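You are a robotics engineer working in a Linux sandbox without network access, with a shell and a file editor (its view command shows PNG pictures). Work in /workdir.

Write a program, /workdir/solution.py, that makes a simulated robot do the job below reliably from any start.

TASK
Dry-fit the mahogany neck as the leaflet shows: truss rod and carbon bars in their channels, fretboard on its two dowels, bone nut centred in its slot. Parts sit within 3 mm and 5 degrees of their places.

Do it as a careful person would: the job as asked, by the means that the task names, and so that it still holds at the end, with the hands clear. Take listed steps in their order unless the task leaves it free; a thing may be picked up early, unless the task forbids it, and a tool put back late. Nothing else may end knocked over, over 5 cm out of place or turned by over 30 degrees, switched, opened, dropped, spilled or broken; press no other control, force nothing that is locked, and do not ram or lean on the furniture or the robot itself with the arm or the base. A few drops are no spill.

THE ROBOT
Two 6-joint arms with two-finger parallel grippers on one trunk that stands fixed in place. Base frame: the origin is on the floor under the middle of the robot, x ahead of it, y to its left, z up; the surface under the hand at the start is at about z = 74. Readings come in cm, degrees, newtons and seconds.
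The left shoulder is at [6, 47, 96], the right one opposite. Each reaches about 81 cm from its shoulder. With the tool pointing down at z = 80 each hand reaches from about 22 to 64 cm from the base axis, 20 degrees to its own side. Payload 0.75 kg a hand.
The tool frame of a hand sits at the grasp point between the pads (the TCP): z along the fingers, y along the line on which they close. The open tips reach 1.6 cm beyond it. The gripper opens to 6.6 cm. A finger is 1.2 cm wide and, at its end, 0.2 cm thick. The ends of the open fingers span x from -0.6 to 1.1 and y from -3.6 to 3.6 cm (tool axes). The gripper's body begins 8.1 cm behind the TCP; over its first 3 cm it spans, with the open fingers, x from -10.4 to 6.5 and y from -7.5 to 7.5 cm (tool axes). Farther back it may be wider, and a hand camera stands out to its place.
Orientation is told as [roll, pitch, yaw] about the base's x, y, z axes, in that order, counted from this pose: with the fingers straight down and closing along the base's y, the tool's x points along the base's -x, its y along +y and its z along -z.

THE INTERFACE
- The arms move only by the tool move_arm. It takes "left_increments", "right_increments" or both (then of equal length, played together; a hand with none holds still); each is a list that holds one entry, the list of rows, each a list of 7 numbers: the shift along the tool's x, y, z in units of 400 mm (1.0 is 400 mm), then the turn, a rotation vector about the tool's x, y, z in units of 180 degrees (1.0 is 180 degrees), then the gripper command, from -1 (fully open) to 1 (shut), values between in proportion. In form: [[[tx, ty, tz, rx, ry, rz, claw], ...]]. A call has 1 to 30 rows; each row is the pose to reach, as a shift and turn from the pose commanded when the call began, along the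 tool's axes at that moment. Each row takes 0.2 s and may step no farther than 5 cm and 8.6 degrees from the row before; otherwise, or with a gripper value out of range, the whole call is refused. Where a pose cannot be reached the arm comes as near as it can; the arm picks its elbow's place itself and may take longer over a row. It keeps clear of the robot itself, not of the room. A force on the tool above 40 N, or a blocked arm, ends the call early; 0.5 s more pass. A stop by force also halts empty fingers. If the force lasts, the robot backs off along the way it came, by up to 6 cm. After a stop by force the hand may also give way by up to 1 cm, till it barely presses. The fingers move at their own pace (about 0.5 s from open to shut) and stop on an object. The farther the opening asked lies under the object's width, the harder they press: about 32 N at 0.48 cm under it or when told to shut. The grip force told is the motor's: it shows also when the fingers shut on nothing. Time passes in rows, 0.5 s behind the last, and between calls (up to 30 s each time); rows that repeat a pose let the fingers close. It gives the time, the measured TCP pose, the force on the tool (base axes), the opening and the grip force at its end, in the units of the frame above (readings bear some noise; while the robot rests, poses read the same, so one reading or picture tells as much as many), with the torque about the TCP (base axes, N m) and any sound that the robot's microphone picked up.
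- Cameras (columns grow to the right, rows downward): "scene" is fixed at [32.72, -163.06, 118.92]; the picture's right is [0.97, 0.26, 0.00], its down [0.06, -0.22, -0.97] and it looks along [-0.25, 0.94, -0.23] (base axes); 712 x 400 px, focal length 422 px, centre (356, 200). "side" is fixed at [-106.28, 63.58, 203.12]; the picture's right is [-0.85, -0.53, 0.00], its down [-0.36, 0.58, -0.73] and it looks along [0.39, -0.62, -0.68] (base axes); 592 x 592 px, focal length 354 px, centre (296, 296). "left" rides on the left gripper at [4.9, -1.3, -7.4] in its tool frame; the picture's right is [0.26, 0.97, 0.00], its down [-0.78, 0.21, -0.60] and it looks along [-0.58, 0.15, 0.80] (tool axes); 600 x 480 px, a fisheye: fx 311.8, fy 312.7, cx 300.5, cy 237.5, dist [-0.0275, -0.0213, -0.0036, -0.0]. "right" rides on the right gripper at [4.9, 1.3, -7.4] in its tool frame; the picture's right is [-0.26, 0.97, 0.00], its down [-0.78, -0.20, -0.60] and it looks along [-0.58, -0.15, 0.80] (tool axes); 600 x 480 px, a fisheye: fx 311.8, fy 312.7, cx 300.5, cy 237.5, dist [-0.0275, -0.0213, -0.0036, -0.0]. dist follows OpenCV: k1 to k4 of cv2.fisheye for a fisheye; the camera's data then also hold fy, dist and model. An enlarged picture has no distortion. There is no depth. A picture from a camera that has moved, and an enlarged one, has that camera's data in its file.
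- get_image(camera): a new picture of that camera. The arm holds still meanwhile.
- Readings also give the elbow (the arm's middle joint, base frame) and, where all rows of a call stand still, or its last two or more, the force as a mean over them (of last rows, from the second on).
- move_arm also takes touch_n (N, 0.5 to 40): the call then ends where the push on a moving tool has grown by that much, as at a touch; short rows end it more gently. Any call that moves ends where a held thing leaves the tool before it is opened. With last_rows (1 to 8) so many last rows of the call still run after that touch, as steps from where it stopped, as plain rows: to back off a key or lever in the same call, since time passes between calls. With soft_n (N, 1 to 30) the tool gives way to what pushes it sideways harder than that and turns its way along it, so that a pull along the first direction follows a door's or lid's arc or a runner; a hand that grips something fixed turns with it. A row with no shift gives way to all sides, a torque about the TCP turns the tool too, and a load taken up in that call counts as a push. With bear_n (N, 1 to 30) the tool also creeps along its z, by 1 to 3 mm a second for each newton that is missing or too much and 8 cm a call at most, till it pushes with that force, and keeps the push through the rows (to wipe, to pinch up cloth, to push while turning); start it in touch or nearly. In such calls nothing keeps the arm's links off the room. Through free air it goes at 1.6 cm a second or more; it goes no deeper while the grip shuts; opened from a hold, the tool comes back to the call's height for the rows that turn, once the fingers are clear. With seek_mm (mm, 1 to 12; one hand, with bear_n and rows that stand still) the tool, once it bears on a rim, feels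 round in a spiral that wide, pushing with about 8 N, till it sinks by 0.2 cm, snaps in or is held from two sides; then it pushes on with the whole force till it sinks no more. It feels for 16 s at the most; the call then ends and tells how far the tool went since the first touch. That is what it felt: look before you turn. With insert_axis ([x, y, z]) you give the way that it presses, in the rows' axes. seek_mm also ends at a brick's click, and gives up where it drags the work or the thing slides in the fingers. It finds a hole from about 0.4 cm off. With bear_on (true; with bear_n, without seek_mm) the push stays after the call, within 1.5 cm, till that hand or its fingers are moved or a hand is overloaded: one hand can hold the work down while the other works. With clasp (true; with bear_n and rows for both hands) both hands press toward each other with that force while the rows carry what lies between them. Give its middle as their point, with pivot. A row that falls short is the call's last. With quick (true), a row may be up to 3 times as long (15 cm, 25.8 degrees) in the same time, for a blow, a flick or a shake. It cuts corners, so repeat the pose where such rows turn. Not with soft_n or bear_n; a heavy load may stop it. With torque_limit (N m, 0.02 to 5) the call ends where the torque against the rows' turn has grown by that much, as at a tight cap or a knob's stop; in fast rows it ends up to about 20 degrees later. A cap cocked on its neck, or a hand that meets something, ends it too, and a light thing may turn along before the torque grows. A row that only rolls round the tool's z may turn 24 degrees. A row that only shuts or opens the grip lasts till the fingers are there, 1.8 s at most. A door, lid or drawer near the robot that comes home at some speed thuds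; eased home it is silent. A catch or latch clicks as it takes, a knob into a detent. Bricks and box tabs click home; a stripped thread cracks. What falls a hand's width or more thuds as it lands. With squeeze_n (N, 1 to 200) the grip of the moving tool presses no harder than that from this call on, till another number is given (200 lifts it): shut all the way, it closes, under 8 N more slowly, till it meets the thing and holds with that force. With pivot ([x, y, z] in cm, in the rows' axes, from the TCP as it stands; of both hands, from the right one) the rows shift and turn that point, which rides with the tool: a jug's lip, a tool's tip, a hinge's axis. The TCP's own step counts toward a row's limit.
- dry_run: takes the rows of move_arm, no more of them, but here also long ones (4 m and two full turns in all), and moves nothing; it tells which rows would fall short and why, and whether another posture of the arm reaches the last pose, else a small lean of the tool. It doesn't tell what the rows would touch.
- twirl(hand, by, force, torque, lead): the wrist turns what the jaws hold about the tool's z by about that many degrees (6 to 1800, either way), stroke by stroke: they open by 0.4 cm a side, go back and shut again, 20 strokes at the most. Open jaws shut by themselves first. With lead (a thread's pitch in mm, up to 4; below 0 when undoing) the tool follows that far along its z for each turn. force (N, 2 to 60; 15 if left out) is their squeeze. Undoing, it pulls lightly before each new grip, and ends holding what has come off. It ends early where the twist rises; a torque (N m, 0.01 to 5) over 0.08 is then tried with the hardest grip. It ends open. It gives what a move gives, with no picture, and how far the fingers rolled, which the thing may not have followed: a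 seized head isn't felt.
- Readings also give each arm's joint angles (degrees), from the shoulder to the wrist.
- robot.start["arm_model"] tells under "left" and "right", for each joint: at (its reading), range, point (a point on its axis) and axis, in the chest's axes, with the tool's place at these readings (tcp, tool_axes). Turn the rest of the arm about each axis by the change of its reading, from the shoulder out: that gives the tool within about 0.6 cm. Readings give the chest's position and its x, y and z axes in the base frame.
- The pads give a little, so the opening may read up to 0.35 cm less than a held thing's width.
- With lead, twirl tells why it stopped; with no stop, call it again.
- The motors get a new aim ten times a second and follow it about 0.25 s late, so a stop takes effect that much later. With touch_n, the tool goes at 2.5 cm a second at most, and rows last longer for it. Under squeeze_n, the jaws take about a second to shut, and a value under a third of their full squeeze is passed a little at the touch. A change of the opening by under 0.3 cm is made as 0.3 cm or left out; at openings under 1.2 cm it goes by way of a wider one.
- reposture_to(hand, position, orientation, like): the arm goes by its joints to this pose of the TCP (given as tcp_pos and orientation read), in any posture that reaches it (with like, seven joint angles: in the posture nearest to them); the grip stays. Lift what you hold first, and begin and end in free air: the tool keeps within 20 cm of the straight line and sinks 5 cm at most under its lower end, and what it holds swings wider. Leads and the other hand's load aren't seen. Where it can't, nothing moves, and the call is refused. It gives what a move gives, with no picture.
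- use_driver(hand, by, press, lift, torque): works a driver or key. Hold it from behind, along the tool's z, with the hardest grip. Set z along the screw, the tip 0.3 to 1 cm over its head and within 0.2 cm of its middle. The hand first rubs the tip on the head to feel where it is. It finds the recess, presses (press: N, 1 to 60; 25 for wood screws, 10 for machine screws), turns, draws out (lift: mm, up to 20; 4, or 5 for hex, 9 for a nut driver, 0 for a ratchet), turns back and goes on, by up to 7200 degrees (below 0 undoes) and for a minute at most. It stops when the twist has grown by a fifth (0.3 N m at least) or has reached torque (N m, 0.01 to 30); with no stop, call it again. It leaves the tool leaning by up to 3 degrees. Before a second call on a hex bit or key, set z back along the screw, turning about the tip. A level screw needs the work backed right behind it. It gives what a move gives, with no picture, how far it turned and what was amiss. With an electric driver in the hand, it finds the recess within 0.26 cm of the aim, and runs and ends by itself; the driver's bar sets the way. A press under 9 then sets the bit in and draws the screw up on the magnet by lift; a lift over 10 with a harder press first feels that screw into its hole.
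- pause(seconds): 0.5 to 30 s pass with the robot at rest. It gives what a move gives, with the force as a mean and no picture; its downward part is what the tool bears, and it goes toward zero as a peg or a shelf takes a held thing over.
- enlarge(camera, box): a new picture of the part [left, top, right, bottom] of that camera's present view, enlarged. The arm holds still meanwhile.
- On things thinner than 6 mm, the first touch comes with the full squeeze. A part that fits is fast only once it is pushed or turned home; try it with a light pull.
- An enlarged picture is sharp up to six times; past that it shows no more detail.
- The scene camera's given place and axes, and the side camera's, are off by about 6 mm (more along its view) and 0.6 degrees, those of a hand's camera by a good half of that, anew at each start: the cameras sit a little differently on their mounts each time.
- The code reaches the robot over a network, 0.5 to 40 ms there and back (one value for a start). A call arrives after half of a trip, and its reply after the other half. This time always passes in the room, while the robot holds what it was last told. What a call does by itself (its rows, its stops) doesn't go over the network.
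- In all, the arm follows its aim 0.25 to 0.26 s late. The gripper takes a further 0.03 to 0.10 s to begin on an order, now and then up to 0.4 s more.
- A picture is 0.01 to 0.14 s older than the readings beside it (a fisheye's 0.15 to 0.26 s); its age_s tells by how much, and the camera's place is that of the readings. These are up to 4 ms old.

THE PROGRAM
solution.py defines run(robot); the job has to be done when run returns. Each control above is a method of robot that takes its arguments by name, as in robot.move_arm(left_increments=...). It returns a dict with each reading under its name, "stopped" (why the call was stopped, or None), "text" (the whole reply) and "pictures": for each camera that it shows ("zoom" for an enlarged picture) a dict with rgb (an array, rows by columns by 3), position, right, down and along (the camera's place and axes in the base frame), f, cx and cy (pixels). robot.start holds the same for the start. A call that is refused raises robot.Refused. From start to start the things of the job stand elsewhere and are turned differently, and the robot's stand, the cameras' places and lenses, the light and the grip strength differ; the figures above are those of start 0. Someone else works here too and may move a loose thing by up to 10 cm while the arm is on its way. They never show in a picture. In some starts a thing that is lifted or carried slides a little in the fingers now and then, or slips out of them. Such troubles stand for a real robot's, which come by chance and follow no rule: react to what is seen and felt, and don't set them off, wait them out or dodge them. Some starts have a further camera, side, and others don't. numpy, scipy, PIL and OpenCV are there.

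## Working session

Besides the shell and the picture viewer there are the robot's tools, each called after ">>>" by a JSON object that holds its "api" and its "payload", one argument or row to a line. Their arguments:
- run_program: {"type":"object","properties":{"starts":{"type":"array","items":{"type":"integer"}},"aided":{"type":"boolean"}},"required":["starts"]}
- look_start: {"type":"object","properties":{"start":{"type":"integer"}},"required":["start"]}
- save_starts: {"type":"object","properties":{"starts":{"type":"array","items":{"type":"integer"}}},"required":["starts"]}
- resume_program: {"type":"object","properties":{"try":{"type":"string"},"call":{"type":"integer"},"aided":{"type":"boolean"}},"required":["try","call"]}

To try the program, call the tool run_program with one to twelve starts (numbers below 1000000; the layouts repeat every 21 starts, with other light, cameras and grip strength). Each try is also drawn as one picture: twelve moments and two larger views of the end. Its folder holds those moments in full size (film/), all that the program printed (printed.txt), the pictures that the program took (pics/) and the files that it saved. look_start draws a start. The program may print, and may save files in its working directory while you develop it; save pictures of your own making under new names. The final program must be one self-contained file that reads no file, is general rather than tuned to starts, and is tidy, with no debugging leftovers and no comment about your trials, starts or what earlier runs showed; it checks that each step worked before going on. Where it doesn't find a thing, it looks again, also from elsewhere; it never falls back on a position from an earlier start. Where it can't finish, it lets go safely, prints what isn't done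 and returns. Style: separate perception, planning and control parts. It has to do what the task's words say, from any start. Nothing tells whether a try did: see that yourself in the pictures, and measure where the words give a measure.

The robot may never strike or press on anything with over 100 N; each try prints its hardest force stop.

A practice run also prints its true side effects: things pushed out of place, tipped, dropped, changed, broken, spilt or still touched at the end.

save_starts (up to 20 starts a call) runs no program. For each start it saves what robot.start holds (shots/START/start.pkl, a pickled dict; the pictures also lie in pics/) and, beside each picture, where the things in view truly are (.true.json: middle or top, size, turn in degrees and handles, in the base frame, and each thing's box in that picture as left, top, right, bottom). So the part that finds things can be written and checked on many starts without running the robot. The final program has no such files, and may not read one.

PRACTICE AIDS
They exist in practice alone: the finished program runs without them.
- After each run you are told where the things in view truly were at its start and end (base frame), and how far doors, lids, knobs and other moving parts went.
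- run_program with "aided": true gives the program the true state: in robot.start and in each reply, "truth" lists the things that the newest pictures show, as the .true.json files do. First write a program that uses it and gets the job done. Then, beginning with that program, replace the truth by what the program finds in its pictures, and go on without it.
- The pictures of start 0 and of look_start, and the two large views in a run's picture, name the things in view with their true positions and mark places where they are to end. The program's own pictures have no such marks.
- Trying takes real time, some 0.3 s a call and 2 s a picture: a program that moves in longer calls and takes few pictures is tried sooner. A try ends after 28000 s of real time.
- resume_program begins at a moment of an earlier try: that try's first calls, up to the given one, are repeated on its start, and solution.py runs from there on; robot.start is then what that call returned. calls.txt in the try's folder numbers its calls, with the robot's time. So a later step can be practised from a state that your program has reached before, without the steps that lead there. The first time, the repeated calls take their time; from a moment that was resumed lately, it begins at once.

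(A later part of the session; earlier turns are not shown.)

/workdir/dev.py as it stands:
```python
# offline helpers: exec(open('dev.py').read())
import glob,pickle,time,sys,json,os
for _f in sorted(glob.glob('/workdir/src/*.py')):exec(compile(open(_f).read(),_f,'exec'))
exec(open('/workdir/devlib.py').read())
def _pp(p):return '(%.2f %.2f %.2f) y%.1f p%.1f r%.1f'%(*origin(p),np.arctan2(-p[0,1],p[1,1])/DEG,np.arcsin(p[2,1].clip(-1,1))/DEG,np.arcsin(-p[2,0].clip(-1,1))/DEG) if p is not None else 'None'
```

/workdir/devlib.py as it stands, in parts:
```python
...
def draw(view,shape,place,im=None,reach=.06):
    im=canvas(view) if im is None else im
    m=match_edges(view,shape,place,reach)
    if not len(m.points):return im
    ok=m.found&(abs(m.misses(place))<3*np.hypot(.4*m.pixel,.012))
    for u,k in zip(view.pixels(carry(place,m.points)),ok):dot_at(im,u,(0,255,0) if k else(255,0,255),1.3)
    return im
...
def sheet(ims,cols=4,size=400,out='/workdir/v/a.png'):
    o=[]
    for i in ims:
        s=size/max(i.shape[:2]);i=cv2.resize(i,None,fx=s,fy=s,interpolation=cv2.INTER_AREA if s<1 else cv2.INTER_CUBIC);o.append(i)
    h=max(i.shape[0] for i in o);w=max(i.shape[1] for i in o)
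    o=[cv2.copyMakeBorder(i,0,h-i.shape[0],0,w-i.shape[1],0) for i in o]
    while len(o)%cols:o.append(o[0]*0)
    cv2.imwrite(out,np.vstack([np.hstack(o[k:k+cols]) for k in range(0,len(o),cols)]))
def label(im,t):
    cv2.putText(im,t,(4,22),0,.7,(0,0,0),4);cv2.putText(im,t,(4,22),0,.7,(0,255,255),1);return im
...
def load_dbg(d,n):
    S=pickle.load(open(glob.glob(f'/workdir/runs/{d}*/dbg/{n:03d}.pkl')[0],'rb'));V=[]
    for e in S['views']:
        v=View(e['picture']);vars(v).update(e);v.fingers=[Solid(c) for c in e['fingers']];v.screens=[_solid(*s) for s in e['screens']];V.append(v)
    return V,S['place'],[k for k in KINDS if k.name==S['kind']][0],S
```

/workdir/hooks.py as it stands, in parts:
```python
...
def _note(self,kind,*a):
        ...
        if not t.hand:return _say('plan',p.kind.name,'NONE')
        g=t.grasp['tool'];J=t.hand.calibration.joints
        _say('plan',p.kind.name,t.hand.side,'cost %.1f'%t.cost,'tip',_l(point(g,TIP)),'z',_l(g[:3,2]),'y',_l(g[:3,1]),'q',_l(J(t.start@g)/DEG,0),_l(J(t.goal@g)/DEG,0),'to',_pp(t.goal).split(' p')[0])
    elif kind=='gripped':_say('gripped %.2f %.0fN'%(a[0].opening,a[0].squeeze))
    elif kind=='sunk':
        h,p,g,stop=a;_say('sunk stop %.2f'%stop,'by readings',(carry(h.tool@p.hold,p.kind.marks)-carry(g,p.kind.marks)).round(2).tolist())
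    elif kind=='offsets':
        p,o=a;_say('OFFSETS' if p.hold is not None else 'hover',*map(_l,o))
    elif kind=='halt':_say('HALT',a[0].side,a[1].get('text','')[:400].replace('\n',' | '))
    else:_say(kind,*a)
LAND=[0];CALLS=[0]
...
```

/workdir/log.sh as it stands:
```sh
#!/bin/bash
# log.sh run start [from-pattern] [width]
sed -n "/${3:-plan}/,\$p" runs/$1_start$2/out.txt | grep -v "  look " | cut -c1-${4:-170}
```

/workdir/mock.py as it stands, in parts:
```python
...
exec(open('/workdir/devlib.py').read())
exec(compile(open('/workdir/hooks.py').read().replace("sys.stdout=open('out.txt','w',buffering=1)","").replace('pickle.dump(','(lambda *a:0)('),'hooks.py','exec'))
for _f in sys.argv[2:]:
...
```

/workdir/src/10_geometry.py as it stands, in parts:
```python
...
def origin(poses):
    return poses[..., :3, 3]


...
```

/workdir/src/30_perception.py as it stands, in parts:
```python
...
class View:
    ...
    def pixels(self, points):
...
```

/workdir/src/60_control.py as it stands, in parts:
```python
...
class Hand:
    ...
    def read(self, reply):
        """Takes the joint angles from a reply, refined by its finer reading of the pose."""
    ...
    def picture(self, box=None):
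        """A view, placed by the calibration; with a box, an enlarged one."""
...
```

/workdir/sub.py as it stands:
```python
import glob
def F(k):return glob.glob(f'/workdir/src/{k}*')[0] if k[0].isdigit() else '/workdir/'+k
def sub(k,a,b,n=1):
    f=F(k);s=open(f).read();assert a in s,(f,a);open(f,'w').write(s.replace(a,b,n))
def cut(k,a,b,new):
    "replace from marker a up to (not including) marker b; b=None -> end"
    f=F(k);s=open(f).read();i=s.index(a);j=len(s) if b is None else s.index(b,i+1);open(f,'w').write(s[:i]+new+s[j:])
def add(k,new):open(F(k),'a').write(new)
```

```bash
cd /workdir; ./log.sh 023 13 '\[ 60' 150 | head -14;  ./log.sh 023 3 '\[ 81' 150 | head -5; grep -h HALT runs/023_start*/out.txt | sed 's/left_tcp.*right_tcp/../' | cut -c1-60; python3 - <<'EOF'
exec(open('/workdir/sub.py').read())
sub('hooks.py',"""a[1].get('text','')[:400].replace('\\n',' | ')""","""a[1]['stopped'],{k:v for k,v in a[1].items() if k not in('text','pictures','stopped') and not k.startswith(('left_','right_','chest')) or k==a[0].side+'_ft_force'}""")
EOF
python3 - <<'EOF'
exec(open('/workdir/dev.py').read())
ims=[]
for d,n in(('023_start13',69),('023_start13',74),('023_start3',74),('023_start3',146),('023_start10',69)):
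    V,p,k,S=load_dbg(d,n)
    for i,v in enumerate(V):
        if v.picture.get('model')=='fisheye':continue
        im=draw(v,k.shape,p);c=v.pixels(origin(p)).round().astype(int).clip(130,470)
        ims.append(label(im[c[1]-130:c[1]+130,c[0]-130:c[0]+130].copy(),f'{d[9:]}.{n}.{i}'))
sheet(ims,6,260)
EOF
```

```text
[ 60 c196 331s] hover [-0.04 0 0.18] [-0.06 0.02 0.18]
[ 64 c207 350s] measure dowel sup 0.73/44 x 0.70/10 (1.29 -29.17 3.72) y109.5 p-0.1 r0.8 d [-0.03 -0.02 -0.06][-0.3 0.4 0] w 0.47
[ 65 c207 350s] OFFSETS [0.05 0.03 0.92] [0.04 0.05 0.92]
[ 69 c218 371s] measure dowel sup 0.73/33 x 0.80/10 (1.33 -29.14 3.42) y109.4 p2.1 r0.9 d [-0.06 -0.01 0.02][-0.9 2.5 0] w 0.47
[ 70 c218 371s] OFFSETS [0.05 0.04 0.62] [0.11 0.09 0.62]
[ 74 c229 392s] measure dowel sup 1.00/11 x 1.00/10 (1.32 -29.25 2.85) y109.5 p42.1 r0.4 d [-0.13 -0.14 -0.1][-13.1 38 -0.1] w 0.47
Setback: the dowel is not where it should be.
[ 75 c233 406s] HALT right t: 343.4 | left_tcp_pos: [25.76, 40.07, 100.09] | left_orientation: [-1.5, -1.4, 0.7] | left_ft_force: [-0.1, -0.6, -1.0] |
[ 75 c235 408s] NOWAY right q [ 21.  29.  95.  -6.  63. -34.] other [-20. -27. 128.   0.  79. -20.] [[73.0, 71.0, 23.0, 0.0, 87.0, 74.0]] [-19.57  15.
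[ 75 c237 409s] NOWAY right q [ 21.  27.  95.  -6.  65. -34.] other [-19. -28. 127.  -0.  79. -20.] [[70.0, 73.0, 19.0, -0.0, 88.0, 117.0]] [-16.7   1
[ 75 c239 411s] NOWAY right q [ 22.  26.  95.  -6.  67. -34.] other [-19. -26. 127.   0.  80. -19.] [[68.0, 107.0, -51.0, -0.0, 126.0, 25.0]] [-13.68 
[ 92 c330 528s] found fretboard None
[ 93 c330 533s]   cand truss rod 0.29 q0.04/827 (-7.97 -6.89 1.94) y169.1 p2.6 r0.0
[ 94 c330 533s]   cand truss rod 0.28 q0.04/780 (-8.55 -10.49 2.12) y168.3 p3.0 r-0.0
[ 81 c245 379s] OFFSETS [-0.02 0.02 0.35] [0.12 -0.02 0.35]
      land 8/-65 39/3 5/-3
[ 83 c252 387s] HALT right t: 350.6 | left_tcp_pos: [45.98, -13.42, 92.27] | left_orientation: [7.2, 77.7, 106.0] | left_ft_force: [-0.1, -0.1, -0.2] 
Setback: the right arm stopped: stopped in row 13 (right hand): the force on the tool passed its limit at 40 N (the readings are from after the stop);
[100 c343 499s]   cand fretboard 1.48 q0.92/2372 (12.40 -10.71 1.74) y3.3 p-0.0 r0.8
[ 80 c257 464s] HALT right t: 391.2 | .._pos: [50.37, -42.15
[ 75 c233 406s] HALT right t: 343.4 | .._pos: [46.7, -33.75,
[ 83 c252 387s] HALT right t: 350.6 | .._pos: [49.71, -49.22
```

View /workdir/v/a.png

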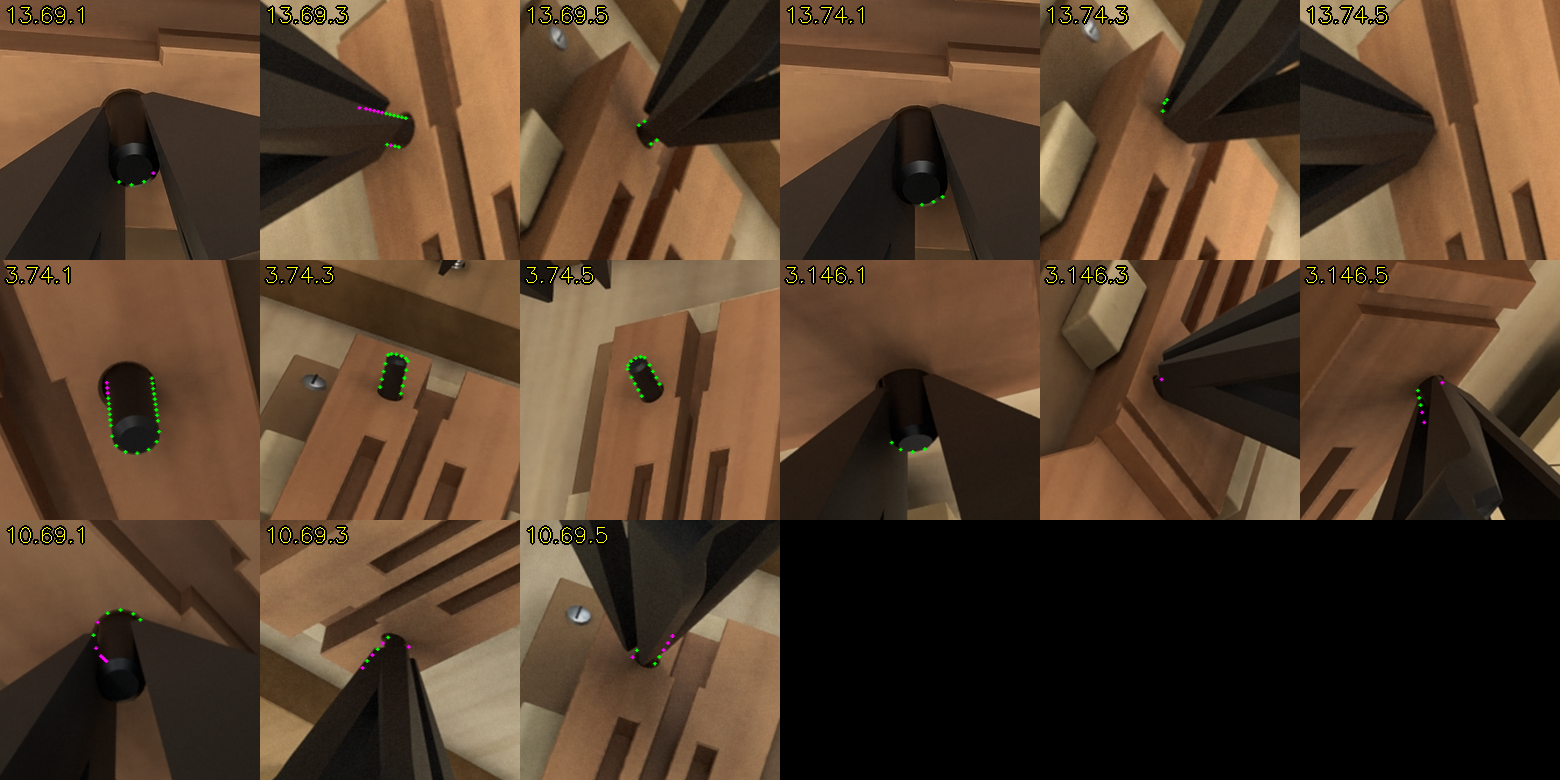

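```bash
cd /workdir; sed -n '/^\[ 75 c239/,$p' runs/023_start13/out.txt | head -9 | cut -c1-140; grep -h HALT runs/023_start13/out.txt runs/023_start10/out.txt | sed 's/left_tcp.*left_elbow//' | cut -c1-330; ls runs/023_start3/film; python3 -c "
from PIL import Image
im=Image.open('runs/023_start13/film.png');print(im.size)"
```

```text
[ 75 c239 411s] NOWAY right q [ 22.  26.  95.  -6.  67. -34.] other [-19. -26. 127.   0.  80. -19.] [[68.0, 107.0, -51.0, -0.0, 126.0, 25.0]
[ 76 c251 423s]   look right n3 sup 0.38/1237 x 0.60/77 d [ 0.04  0.04 -0.03 -0.08  0.08 -0.02] [0.19] eye [ -1. -27.  26.]
[ 77 c256 429s]   look right n3 sup 0.64/273 x 0.27/15 d [ 0.03 -0.75  0.6   0.15 -1.67  2.17] [0.19] eye [-22. -19.  26.]
[ 78 c261 436s]   look right n3 sup 0.62/268 x 0.71/7 d [-0.17 -0.31  0.81 -0.06 -0.79  1.33] [0.19] eye [-11.   0.  25.]
[ 79 c266 443s]   look right n3 sup 0.68/706 x 0.45/38 d [-0.23  0.47  0.34 -0.92 -1.82  0.94] [0.19] eye [-18. -26.  26.]
[ 80 c271 449s]   look right n3 sup 0.80/776 x 0.86/35 d [-0.22  0.23  0.37 -0.12 -0.18  0.47] [0.19] eye [-7.  4. 26.]
[ 81 c276 455s]   look right n3 sup 0.88/974 x 0.44/16 d [-0.36 -1.46  0.47  2.94 -1.31 -0.88] [0.2] eye [10. -6. 26.]
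[ 82 c282 465s]   look right n3 sup 0.62/803 x 0.69/59 d [ 0.01 -0.13  0.13  0.52 -1.37  0.96] [0.19] eye [  1. -26.  26.]
[ 83 c287 469s]   look right n3 sup 0.75/827 x 0.50/16 d [ 0.1  -0.05  0.24  0.37  0.03  0.56] [0.19] eye [  9. -13.  27.]
[ 75 c233 406s] HALT right t: 343.4 | : [-2.79, 49.91, 125.19] | right_tcp_pos: [46.7, -33.75, 81.79] | right_orientation: [-0.2, 7.7, 57.7] | right_ft_force: [3.0, -2.2, 1.0] | righ
[ 80 c257 464s] HALT right t: 391.2 | : [-3.11, 50.1, 125.1] | right_tcp_pos: [50.37, -42.15, 81.4] | right_orientation: [1.5, 38.0, 81.5] | right_ft_force: [-6.0, -4.1, 1.7] | righ
00_0s.png
01_26s.png
02_57s.png
03_85s.png
04_114s.png
05_179s.png
06_240s.png
07_301s.png
08_377s.png
09_492s.png
10_607s.png
11_728s.png
(1280, 1000)
```

View /workdir/runs/023_start13/film.png

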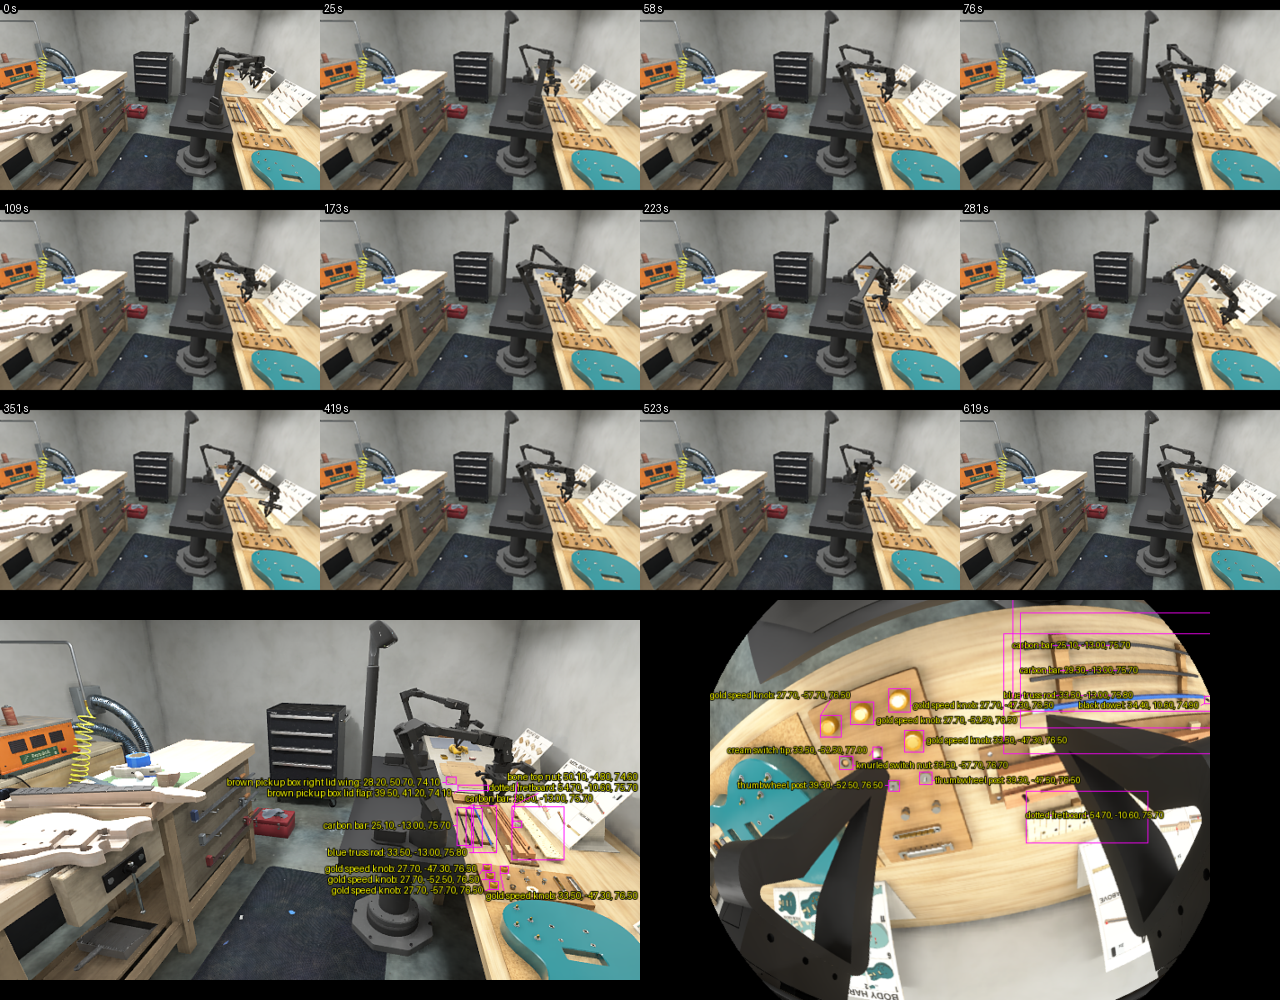

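```bash
cd /workdir; ls; wc -l src/*; cat src/00_head.py src/10_geometry.py src/25_parts.py
```

```text
brief.sh
build.py
dev.py
devlib.py
exp
hooks.py
log.sh
mock.py
mont.py
pics
plot.py
refit.py
runs
shots
show.py
solution.py
src
start0
sub.py
v
   22 src/00_head.py
  172 src/10_geometry.py
  252 src/20_models.py
  123 src/25_parts.py
  340 src/30_perception.py
  126 src/40_calibration.py
  254 src/50_planning.py
  130 src/60_control.py
  264 src/70_workshop.py
  253 src/80_job.py
 1936 total
"""Dry-fits a guitar neck: truss rod, two carbon bars, two dowels, fretboard and nut.

The parts of this file, in order: geometry, models, perception, calibration, planning, control, job.
Lengths are in cm and angles in radians. Poses are 4 x 4 matrices. Unless said otherwise they are in
the neck frame: origin on the bench under the middle of the neck, y from heel to head, z up.
"""
import itertools
from contextlib import suppress
from dataclasses import dataclass, field
from functools import cached_property

import cv2
import numpy as np
from scipy.linalg import block_diag
from scipy.ndimage import gaussian_filter1d, map_coordinates, maximum_filter
from scipy.spatial import ConvexHull
from scipy.spatial.transform import Rotation
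from scipy.stats import siegelslopes


class Trouble(Exception):
    """A step that did not work out."""
# ======================================================================================================
# Geometry
# ======================================================================================================
X, Y, Z = np.eye(3)
DEG = np.pi / 180


def norm(vectors):
    return np.linalg.norm(vectors, axis=-1)


def unit(vectors):
    return vectors / np.maximum(norm(vectors), 1e-12)[..., None]


def dot(a, b):
    return np.sum(a * b, axis=-1)


def turn(angle, axis):
    """Rotation matrices for one angle or an array of them."""
    vectors = np.asarray(angle, float)[..., None] * axis
    return Rotation.from_rotvec(vectors.reshape(-1, 3)).as_matrix().reshape(*vectors.shape, 3)


def rotvec(rotations):
    return Rotation.from_matrix(rotations.reshape(-1, 3, 3)).as_rotvec().reshape(rotations.shape[:-1])


def pose(position=(0, 0, 0), rotation=np.eye(3)):
    position = np.asarray(position, float)
    result = np.zeros(np.broadcast_shapes(position.shape[:-1], rotation.shape[:-2]) + (4, 4))
    result[..., :3, :3], result[..., :3, 3], result[..., 3, 3] = rotation, position, 1
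    return result


def frame(position, *axes):
    """A pose from three rounded axes."""
    return pose(position, Rotation.from_matrix(np.transpose(axes)).as_matrix())


def origin(poses):
    return poses[..., :3, 3]


def inverse(poses):
    back = np.swapaxes(poses[..., :3, :3], -1, -2)
    return pose(-dot(back, origin(poses)[..., None, :]), back)


def carry(poses, points):
    """Maps points (n x 3) through one pose or through each of many."""
    return np.asarray(points, float) @ np.swapaxes(poses[..., :3, :3], -1, -2) + origin(poses)[..., None, :]


def point(poses, local):
    return carry(poses, [local])[..., 0, :]


def shifted(poses, shift):
    return pose(shift) @ poses


def twisted(poses, twist, pivot):
    """Shifts by twist[:3] and turns by the rotation vector twist[3:] about the pivot."""
    twist = np.asarray(twist, float)
    rotation = turn(1.0, twist[..., 3:])
    return pose(pivot - dot(rotation, np.asarray(pivot)[..., None, :]) + twist[..., :3], rotation) @ poses


def twist_between(start, end, pivot):
    motion = end @ inverse(start)
    moved = dot(motion[..., :3, :3], np.asarray(pivot)[..., None, :]) + origin(motion)
    return np.concatenate([moved - pivot, rotvec(motion[..., :3, :3])], axis=-1)


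def between(start, end, step, angle, pivot=None):
    """Even steps from one pose (left out) to another, with the pivot on a straight line."""
    pivot = origin(start) if pivot is None else pivot
    twist = twist_between(start, end, pivot)
    way = norm(twist[:3]) + norm(twist[3:]) * norm(origin(start) - pivot)
    count = int(np.ceil(max(way / step, norm(twist[3:]) / angle, 1)))
    return twisted(start, np.outer(np.arange(1, count + 1) / count, twist), pivot)


def levelled(place):
    """The part of a pose's rotation that is about the vertical."""
    return turn(np.arctan2(-place[0, 1], place[1, 1]), Z)


def point_slopes(levers):
    """How points at these levers from the pivot move with a small twist: three rows for each."""
    return np.vstack([np.hstack([np.eye(3), np.cross(lever, np.eye(3))]) for lever in levers])


def spread(shift, angle):
    """The six standard deviations of a twist; either half may be one number or three."""
    return np.concatenate([np.broadcast_to(shift, 3), np.broadcast_to(angle, 3) * DEG])


class Solid:
    """A convex body."""

    def __init__(self, corners):
        self.corners = np.array(corners, float)
        planes = ConvexHull(self.corners).equations
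        self.planes = planes[np.unique(planes.round(4) + 0.0, axis=0, return_index=True)[1]]

    def at(self, place):
        moved = object.__new__(Solid)
        moved.corners, moved.planes = carry(place, self.corners), self.planes @ inverse(place)
        return moved

    def grown(self, margin):
        larger = object.__new__(Solid)
        larger.corners, larger.planes = self.corners, self.planes - (0, 0, 0, margin)
        return larger

    def heights(self, points):
        return points @ self.planes[:, :3].T + self.planes[:, 3]

    def distance(self, points):
        """A lower bound of each point's distance; negative inside."""
        return self.heights(points).max(axis=-1)

    def hides(self, eye, points, grow):
        """Tells for each point whether the sight line to it passes through the body."""
        near, far = self.heights(eye) - grow, self.heights(points) - grow
        cut = near / np.where(near == far, 1e-12, near - far)
        enters = np.where(near > 0, np.where(far < 0, cut, 1), 0).max(axis=-1)
        leaves = np.where((near <= 0) & (far > 0), cut, 1).min(axis=-1)
        return enters < leaves

    def ridges(self):
        """Yields each edge's two ends and the normals of the two faces that meet there."""
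        touches = abs(self.heights(self.corners)) < 1e-3
        for faces in itertools.combinations(range(len(self.planes)), 2):
            ends = self.corners[touches[:, faces].all(axis=1)]
            if len(ends) == 2:
                yield ends[0], ends[1], self.planes[faces, :3]

    def wires(self, step):
        """Points along the edges."""
        return np.vstack([np.linspace(a, b, int(norm(b - a) / step) + 2) for a, b, _ in self.ridges()])


def box(xs, ys, zs):
    return Solid(list(itertools.product(xs, ys, zs)))


def stick(width, ys, height, bevel):
    """A bar along y whose long edges are bevelled."""
    return Solid([(sx * (width / 2 - dx), y, sz * (height / 2 - dz)) for sx in (-1, 1) for sz in (-1, 1) for y in ys
                  for dx, dz in ((bevel, 0), (0, bevel))])


def slab(outline, zs):
    """A body that is symmetric in x, from its half widths along y."""
    return Solid([(side * x, y, z) for x, y in outline for side in (-1, 1) for z in zs])


def cylinder(radius, ends, axis, sides=12):
    rim = turn(np.arange(sides) * 2 * np.pi / sides, axis) @ (X * radius / np.cos(np.pi / sides) ** 0.5)
    return Solid(np.vstack([rim + end * axis for end in ends]))


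def clearance(points, solids):
    """The least distance from the points to the solids, as far as it is under 3 cm."""
    points = points.reshape(-1, 3)
    low, high = points.min(axis=0) - 3, points.max(axis=0) + 3
    near = (s for s in solids if np.all(s.corners.max(axis=0) > low) and np.all(s.corners.min(axis=0) < high))
    return min((solid.distance(points).min() for solid in near), default=3.0)
# ======================================================================================================
# The parts: where each belongs, how it can lie, and how it can be gripped
# ======================================================================================================
UPRIGHT, HALF_TURN, UPSIDE_DOWN = np.eye(3), turn(np.pi, Z), turn(np.pi, Y)
POINTING_DOWN = np.array([[0, 1, 0], [1, 0, 0], [0, 0, -1.0]])
GRASP = np.dtype([("tool", float, (4, 4)), ("width", float), ("cost", float)])


def signed(*values):
    return (0, *values, *np.negative(values))


def pinches(shape, headings, depth, pitches, offsets=(0,), rolls=(0,), skews=(0,), corner=1.0, cost=0.0, lever=1.0):
    """Grasps from above, in the part's frame.

    The pads close along x turned by the heading. A point of the tips' edge, from their middle (corner 0)
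    to their lower corner (1), lies so deep under the part's top and so far along y from its centre.
    """
    table = np.array(list(itertools.product(headings, pitches, rolls, skews, offsets)), float)
    heading, pitch, roll, skew = table[:, :4].T * DEG
    rotation = turn(heading, Z) @ POINTING_DOWN @ turn(roll, X) @ turn(skew, Z) @ turn(pitch, Y)
    centres, solid = table[:, 4:] * Y, shape.solids[0]
    slopes = rotation[..., 1] * (1, 1, 0) @ solid.planes[:, :3].T
    width = 2 * (-solid.heights(centres) / np.maximum(slopes, 1e-6)).min(axis=1)
    edge = TIP - np.outer(np.clip(rotation[:, 2, 0] * 4, -1, 1), X) * corner * np.ptp(TIP_X) / 2
    height = shape.size[2] / 2 - depth - width / 2 * abs(np.sin(roll))
    grasps = np.zeros(len(table), GRASP)
    grasps["tool"] = pose(centres + np.outer(height, Z) - dot(rotation, edge[:, None]), rotation)
    grasps["width"] = width + 1.2 * abs(np.sin(skew))
    grasps["cost"] = cost + pitch ** 2 + (roll / 0.14) ** 2 + (skew / 0.25) ** 2 + (table[:, 4] / lever) ** 2
    return grasps[grasps["width"] < FULL_OPENING - 0.35]


@dataclass(eq=False)
class Kind:
    """A kind of part.

    It sinks by `seat` into its goal, and gets in if its marks are within their slack. It is offered leaning by
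    `lean` degrees and short of its stop by `backoff`, and rubbed to and fro `across` its seat.
    """
    name: str
    shape: Shape
    goals: list
    seat: float
    marks: list
    slack: list
    grasps: np.ndarray
    symmetries: np.ndarray
    attitudes: tuple
    yaws: np.ndarray
    tilts: np.ndarray
    lean: float = 0.0
    backoff: float = 0.0
    across: tuple = (1, 0, 0)

    @property
    def long(self):
        return bool(self.shape.size.max() > 10)

    @property
    def doubt(self):
        """How far off a guess of its pose may be."""
        return spread(0.3, 1.0 if self.long else 5.0)

    @property
    def slips(self):
        """Twists in the tool frame by which it may have slid between the pads, the smallest first."""
        steps = (signed(0.7, 1.4), signed(1.5, 3, 5, 8)) if self.long else (signed(0.5), signed(12, 25, 40))
        twists = [np.array([along, 0, 0, 0, pitch * DEG, 0]) for along, pitch in itertools.product(*steps)]
        return sorted(twists, key=lambda twist: abs(twist[0]) + abs(twist[4]) * self.shape.size.max() / 2)[1:]


def part_kinds():
    """The parts in the leaflet's order."""
    pitches, alone, slight = signed(10, 20, 30, 38, 45, 50), pose()[None], np.arange(-4, 4.1, 0.5)
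    rod = Kind("truss rod", ROD, [pose((0, ROD_CHANNEL_END - 0.12 - 21.4, NECK_TOP - 0.45))], 0.9,
               [(0, -18.4, -0.45), (0, 21.4, -0.45)], [(0.025, 0.08, 0.08), (0.1, 0.1, 0.25)],
               pinches(ROD, (0, 180), 0.48, pitches, signed(1, 2, 3), signed(4, 8), lever=2.5),
               alone, (UPRIGHT,), np.arange(360), slight, lean=2.5, backoff=0.3)
    bar = Kind("carbon bar", BAR, [pose((x, np.mean(BAR_CHANNEL_Y), NECK_TOP - 0.3)) for x in (BAR_CHANNEL_X, -BAR_CHANNEL_X)],
               0.6, [(0, -18, -0.3), (0, 18, -0.3)], [(0.025, 0.08, 0.08), (0.1, 0.1, 0.25)],
               pinches(BAR, (0, 180), 0.34, pitches, signed(2, 4, 6, 8, 10), signed(4, 8), lever=8),
               alone, (UPRIGHT,), np.arange(-90, 90), slight, lean=2.5, backoff=0.3)
    rolled = pose(rotation=np.concatenate([turn(np.arange(0, 360, 10) * DEG, Z) @ end for end in (UPRIGHT, UPSIDE_DOWN)]))
    dowel = Kind("dowel", DOWEL, [pose((*hole, NECK_TOP - 0.3)) for hole in DOWEL_HOLES], 1.2,
                 [(0, 0, -0.9), (0, 0, 0.9)], [(0.03, 0.03, 0.12), (0.07, 0.07, 0.12)],
                 np.concatenate([pinches(DOWEL, [0], 0.6, signed(10, 20, 30, 38, 45, 50, 55), corner=0.5),
                                 pinches(DOWEL, [0], 0.35, (-50, -45, -40, 40, 45, 50), corner=-0.4, cost=1.5)]),
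                 rolled, (UPRIGHT, turn(np.pi / 2, X)), np.arange(0, 180, 20), np.zeros(1))
    board = Kind("fretboard", BOARD, [pose((0, BOARD_Y, NECK_TOP + 0.3))], 0.6,
                 [*((x, y - BOARD_Y, -0.3) for x, y in DOWEL_HOLES), (-2.5, 0, -0.3)],
                 [(0.03, 0.03, 0.08), (0.08, 0.08, 0.25), (0.2, 0.2, 0.15)],
                 pinches(BOARD, (0, 180), 0.5, pitches, signed(1, 2, 3), signed(3, 7, 11, 15), signed(6, 12, 18, 24), lever=2),
                 alone, (UPRIGHT,), np.arange(360), np.zeros(1), lean=1.3)
    turned = pose(rotation=np.array([UPRIGHT, HALF_TURN, UPSIDE_DOWN, HALF_TURN @ UPSIDE_DOWN]))
    nut = Kind("nut", NUT, [pose((0, np.mean(NUT_SLOT), NECK_TOP + 0.3), turn(np.pi / 2, Z))], 0.3,
               [(0, -2.15, -0.6), (0, 2.15, -0.6), (0, 0, 0.6)], [(0.08, 0.035, 0.08)] * 2 + [(0.15, 0.06, 0.1)],
               np.concatenate([pinches(NUT, [0], 0.4, (*pitches, 54, -54), signed(0.8, 1.5), signed(4, 8, 12), lever=2),
                               pinches(NUT, [90], 0.35, pitches, corner=0.6, cost=1.5),
                               pinches(NUT, [90], 0.5, (-45, 45), corner=-0.4, cost=2.5)]),
               turned, (UPRIGHT, turn(np.pi / 2, Y)), np.arange(0, 180, 5), np.arange(-40, 41, 5), across=(0, -1, 0))
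    return rod, bar, dowel, board, nut


KINDS = ROD_KIND, BAR_KIND, DOWEL_KIND, BOARD_KIND, NUT_KIND = part_kinds()


@dataclass(eq=False)
class Part:
    """One part, with its pose as far as known, and its goal once it is seated.

    While it is held: its pose in the tool frame, its width between the pads, and where it was taken from.
    """
    kind: Kind
    place: np.ndarray = None
    goal: np.ndarray = None
    hold: np.ndarray = None
    width: float = None
    home: np.ndarray = None

    @property
    def shape(self):
        return self.kind.shape
```

```bash
cd /workdir; cat src/80_job.py
```

```text
# ======================================================================================================
# The job: takes each part to its seat, and checks every step
# ======================================================================================================
class Fitter(Workshop):
    """Fits the parts in the leaflet's order."""
    TOLERANCE = 0.2
    PATIENCE = 12

    def pick(self, part, transfer):
        """Takes a part and lifts it clear."""
        hand, grasp, kind = transfer.hand, transfer.grasp, part.kind
        part.place, part.width = transfer.start, grasp["width"]
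        up = way_out(part.place @ grasp["tool"])
        self.go(hand, shifted(part.place @ grasp["tool"], 3.5 * up))
        hand.busy = True
        hand.grip(roomy_width(part.place @ grasp["tool"], part.width, self.solids(part)))
        marks = point(grasp["tool"], TIP) + np.outer((0, 0.2, -0.2), kind.shape.axis * kind.shape.size)
        self.measure(hand, part, marks, [(0.06, 0.06, 0.04), (0.1, 0.2, 0.1), (0.1, 0.2, 0.1)], kind.doubt, origin(part.place))
        tool = part.place @ grasp["tool"]
        if finger_room(tool, part.width, self.solids(part)) < -0.1:
            raise Trouble(f"there is no room to grip the {kind.name}")
        tips = np.array([(x, side * hand.opening / 2, TIP_Z) for x in TIP_X for side in (-1, 1)])
        above = 0.9 + part.width * abs(tool[2, 1])
        hand.glide(shifted(tool, above * up))
        hand.settle(tips, carry(tool, tips) + above * up, np.full(tips.shape, 0.1), up)
        hand.nudge(np.outer(np.linspace(0, -above, 5)[1:], up))
        hand.settle(tips, carry(tool, tips), np.tile((0.08, 0.08, 0.05), (4, 1)), up, first=0)
        slip = twist_between(inverse(grasp["tool"]), inverse(hand.tool) @ part.place, TIP) * (1, 0, 1, 0, 1, 0)
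        hand.grip(0)
        hand.held, part.hold, part.home = part, twisted(inverse(grasp["tool"]), slip, TIP), part.place
        self.note("gripped", hand, part)
        self.check_grip(hand)
        hand.rise(2.5, up)
        self.check_grip(hand)

    def check_grip(self, hand):
        part = hand.held
        if hand.opening < max(0.6 * part.width - 0.1, part.width - 1):
            hand.held = None
            raise Trouble(f"the {part.kind.name} is not in the fingers")

    def measure_held(self, hand, marks):
        part, turned = hand.held, np.kron(np.eye(2), hand.tool[:3, :3])
        self.check_grip(hand)
        part.place = hand.tool @ part.hold
        doubt = turned @ np.diag(spread((0.3, 0.08, 0.3), (2, 4, 2)) ** 2) @ turned.T
        self.measure(hand, part, marks, part.kind.slack, doubt, point(hand.tool, TIP))

    def release(self, hand):
        part, hand.held = hand.held, None
        part.place = hand.tool @ part.hold
        hand.grip(open_width(part.width))
        hand.rise(3.5, way_out(hand.tool))

    def marks(self, hand, kind, goal):
        """A kind's marks; of a long one, the first is at the end that the other hand sees best."""
        marks = np.array(kind.marks, float)
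        if kind.long and point(goal, marks[0])[1] * self.end_of(hand) > point(goal, marks[1])[1] * self.end_of(hand):
            marks[:2] = marks[1::-1]
        return marks

    def offsets(self, part, goal, marks):
        offsets = carry(part.place, marks) - carry(goal, marks)
        self.note("offsets", part, offsets)
        return offsets

    def hover(self, hand, place, marks, height, scale):
        """Settles the held part so far above a place."""
        part = hand.held
        hand.settle(carry(part.hold, marks), carry(place, marks) + height * Z, scale * np.array(part.kind.slack))

    def line_up(self, hand, place, marks):
        """Brings the held part close above a place, till the pictures agree that it is there."""
        part = hand.held
        for _ in range(3):
            hand.glide(shifted(place, 0.7 * Z) @ inverse(part.hold))
            self.hover(hand, place, marks, 0.35, 3)
            expected = part.hold
            self.measure_held(hand, marks)
            if norm(carry(part.hold, marks) - carry(expected, marks)).max() < (0.45 if part.kind.long else 0.25):
                return

    def set_down(self, hand, place):
        """Lays the held part on a free place."""
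        part = hand.held
        marks = self.marks(hand, part.kind, place)
        self.go(hand, shifted(place, 2 * Z) @ inverse(part.hold))
        self.check_grip(hand)
        with suppress(Trouble):
            self.measure_held(hand, marks)
        hand.glide(shifted(place, 0.9 * Z) @ inverse(part.hold))
        self.hover(hand, place, marks, 0.5, 3)
        hand.nudge(np.outer(np.arange(1, 8) * 0.1, -Z))
        self.release(hand)

    def sink(self, hand, goal, slide):
        """Rocks a part that has found its seat down as far as the fingers let it go."""
        part = hand.held
        grip = point(inverse(part.hold), TIP)
        drop = max(0, point(part.place, grip)[2] - point(goal, grip)[2])
        drop -= min(drop, release_height(shifted(hand.tool, -drop * Z), part.width, self.solids(part), drop))
        hand.nudge(zigzag(part.kind.across, slide, drop + 0.25))

    def seat(self, hand, goal):
        """Offers the held part to its seat, one end first if it is long, till it is so far in that it can be let go."""
        part = hand.held
        kind, marks = part.kind, self.marks(hand, part.kind, goal)
        lead = point(goal, marks[0])
        along = unit(lead - point(goal, marks[1]))
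        onward = Y if kind is ROD_KIND else along
        entry = twisted(goal, np.r_[kind.seat * Z - kind.backoff * onward, np.cross(Z, along) * kind.lean * DEG], lead)
        self.go(hand, shifted(entry, 1.5 * Z) @ inverse(part.hold))
        self.measure_held(hand, marks)
        for attempt in range(7):
            self.line_up(hand, entry, marks)
            aside, shifts = feeling(kind.across, attempt)
            self.hover(hand, shifted(entry, aside), marks, 0.15, 1)
            self.offsets(Part(kind, hand.tool @ part.hold), entry, marks)
            hand.nudge(shifts)
            self.measure_held(hand, marks)
            offsets = self.offsets(part, goal, marks)
            for _ in range(2 if offsets[0, 2] < kind.seat - 0.15 and abs(offsets[0] @ kind.across) < 0.25 else 0):
                self.sink(hand, goal, onward * (0.3 - offsets[0] @ onward) * (kind.backoff > 0))
                self.measure_held(hand, marks)
                offsets = self.offsets(part, goal, marks)
                if self.is_in(kind, offsets):
                    return self.release(hand)
            hand.rise(kind.seat + 0.8)
        raise Trouble(f"the {kind.name} does not go in")

    @staticmethod
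    def is_in(kind, offsets):
        """Tells whether a held part will drop into place when it is let go."""
        highest = kind.seat + 0.75 if kind.backoff else max(0.2, kind.seat / 2)
        return offsets[0, 2] < max(0.2, kind.seat / 2) and offsets[1, 2] < highest and abs(offsets[:2, :2]).max() < 0.25

    def press(self, part, mark, force):
        """Pushes a part down with shut fingers, above one of its marks."""
        spot = point(part.place, (*(0.9 * mark[:2]), part.shape.size[2] / 2))
        hand, tool = plan_press(self.hands, spot, self.solids(part))
        self.go(hand, shifted(tool, 3 * Z))
        hand.grip(0)
        self.look(hand)
        tips = np.array([(x, 0, TIP_Z) for x in TIP_X])
        hand.glide(shifted(tool, Z))
        hand.settle(tips, carry(tool, tips) + 0.4 * Z, np.full(tips.shape, 0.07))
        hand.nudge(np.outer(np.arange(0.2, 0.7 + force / 4, 0.2), -Z))
        hand.rise(3.5)
        hand.grip(2)
        return hand

    def confirm(self, hand, part, goal):
        """Looks whether a part that was let go sits at its goal, and presses it home if it stands proud."""
        kind = part.kind
        for force in (4, 8, 16, None):
            marks, last, part.place = self.marks(hand, kind, goal), part.place, goal
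            hand.busy = True
            self.measure(hand, part, marks, kind.slack, kind.doubt, origin(goal), [last])
            hand.busy = False
            offsets = self.offsets(part, goal, marks)
            if abs(offsets).max() < self.TOLERANCE:
                part.goal = goal
                return
            if force is None or abs(offsets[:, :2]).max() > 0.3:
                break
            hand = self.press(part, marks[offsets[:2, 2].argmax()], force)
        raise Trouble(f"the {kind.name} is not seated")

    def free_goals(self, kind):
        taken = [origin(part.goal) for part in self.parts if part.kind is kind and part.goal is not None]
        return [goal for goal in kind.goals if all(norm(origin(goal) - spot) > 0.5 for spot in taken)]

    def plan(self, part, start, goal, seat=None, limit=25.0):
        seat = part.kind.seat if seat is None else seat
        return plan_transfer(self.hands, part.kind, start, goal, self.solids(part), seat, limit)

    def relay(self, part, goals, limit):
        """Moves a part to a place from which a goal costs less than the limit; tells whether there was one."""
        for place in itertools.islice(resting_places(part, self.stands.get(ROD_REST), self.solids(part)), 40):
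            if any(self.plan(part, place, goal, limit=limit).hand for goal in goals):
                transfer = self.plan(part, part.place, place, seat=0)
                if transfer.hand:
                    self.note("plan", part, transfer)
                    self.pick(part, transfer)
                    self.set_down(transfer.hand, transfer.goal)
                    part.place, transfer.hand.busy = place, False
                    return True
        return False

    def advance(self, kind):
        """Seats one part of a kind, or makes that easier: by clearing it of small parts, or by a relay."""
        self.note("state")
        loose = [part for part in self.parts if part.goal is None and part.place is not None]
        goals = self.free_goals(kind)
        options = [(self.plan(part, part.place, goal), part) for part in loose if part.kind is kind for goal in goals]
        if not options:
            raise Trouble(f"the {kind.name} was not found")
        transfer, part = min(options, key=lambda option: option[0].cost)
        for small in (small for small in loose if kind.long and not small.kind.long):
            if clearance(carry(small.place, small.shape.wires), part.shape.solids_at(part.place)) < 0.3:
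                if self.relay(small, small.kind.goals, 25):
                    return
        if transfer.cost > 4 and self.relay(part, goals, min(25, transfer.cost - 1.5)):
            return
        self.note("plan", part, transfer)
        if not transfer.hand:
            raise Trouble(f"the {kind.name} is out of reach")
        self.pick(part, transfer)
        self.seat(transfer.hand, transfer.goal)
        self.confirm(transfer.hand, part, transfer.goal)

    def put_back(self, hand):
        """Frees a hand: its part goes back to where it was, or else to any free place."""
        part = hand.held
        others = resting_places(part, self.stands.get(ROD_REST), self.solids(part))
        for place in (part.home, *itertools.islice(others, 0, 60, 4)):
            with suppress(Trouble):
                hand.rise(1.5)
                self.set_down(hand, place)
            if not hand.held:
                return

    def let_go(self):
        """Puts down what the hands hold, and takes them away."""
        for hand in self.hands:
            if hand.held:
                self.put_back(hand)
            if hand.held:
                self.release(hand)
            hand.busy = False
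        for hand in self.hands:
            with suppress(Trouble):
                self.park(hand)

    def work(self):
        """Does the job, and takes stock anew after each setback; returns the kinds that are left undone."""
        for _ in range(self.PATIENCE):
            try:
                self.take_stock()
                for kind in KINDS:
                    while self.free_goals(kind):
                        self.advance(kind)
                break
            except Trouble as trouble:
                print(f"Setback: {trouble}.")
            finally:
                self.let_go()
        return [kind for kind in KINDS if self.free_goals(kind)]


def run(robot):
    undone = Fitter(robot).work()
    print("Not fitted: " + ", ".join(kind.name for kind in undone) + "." if undone else "All parts are seated.")
```

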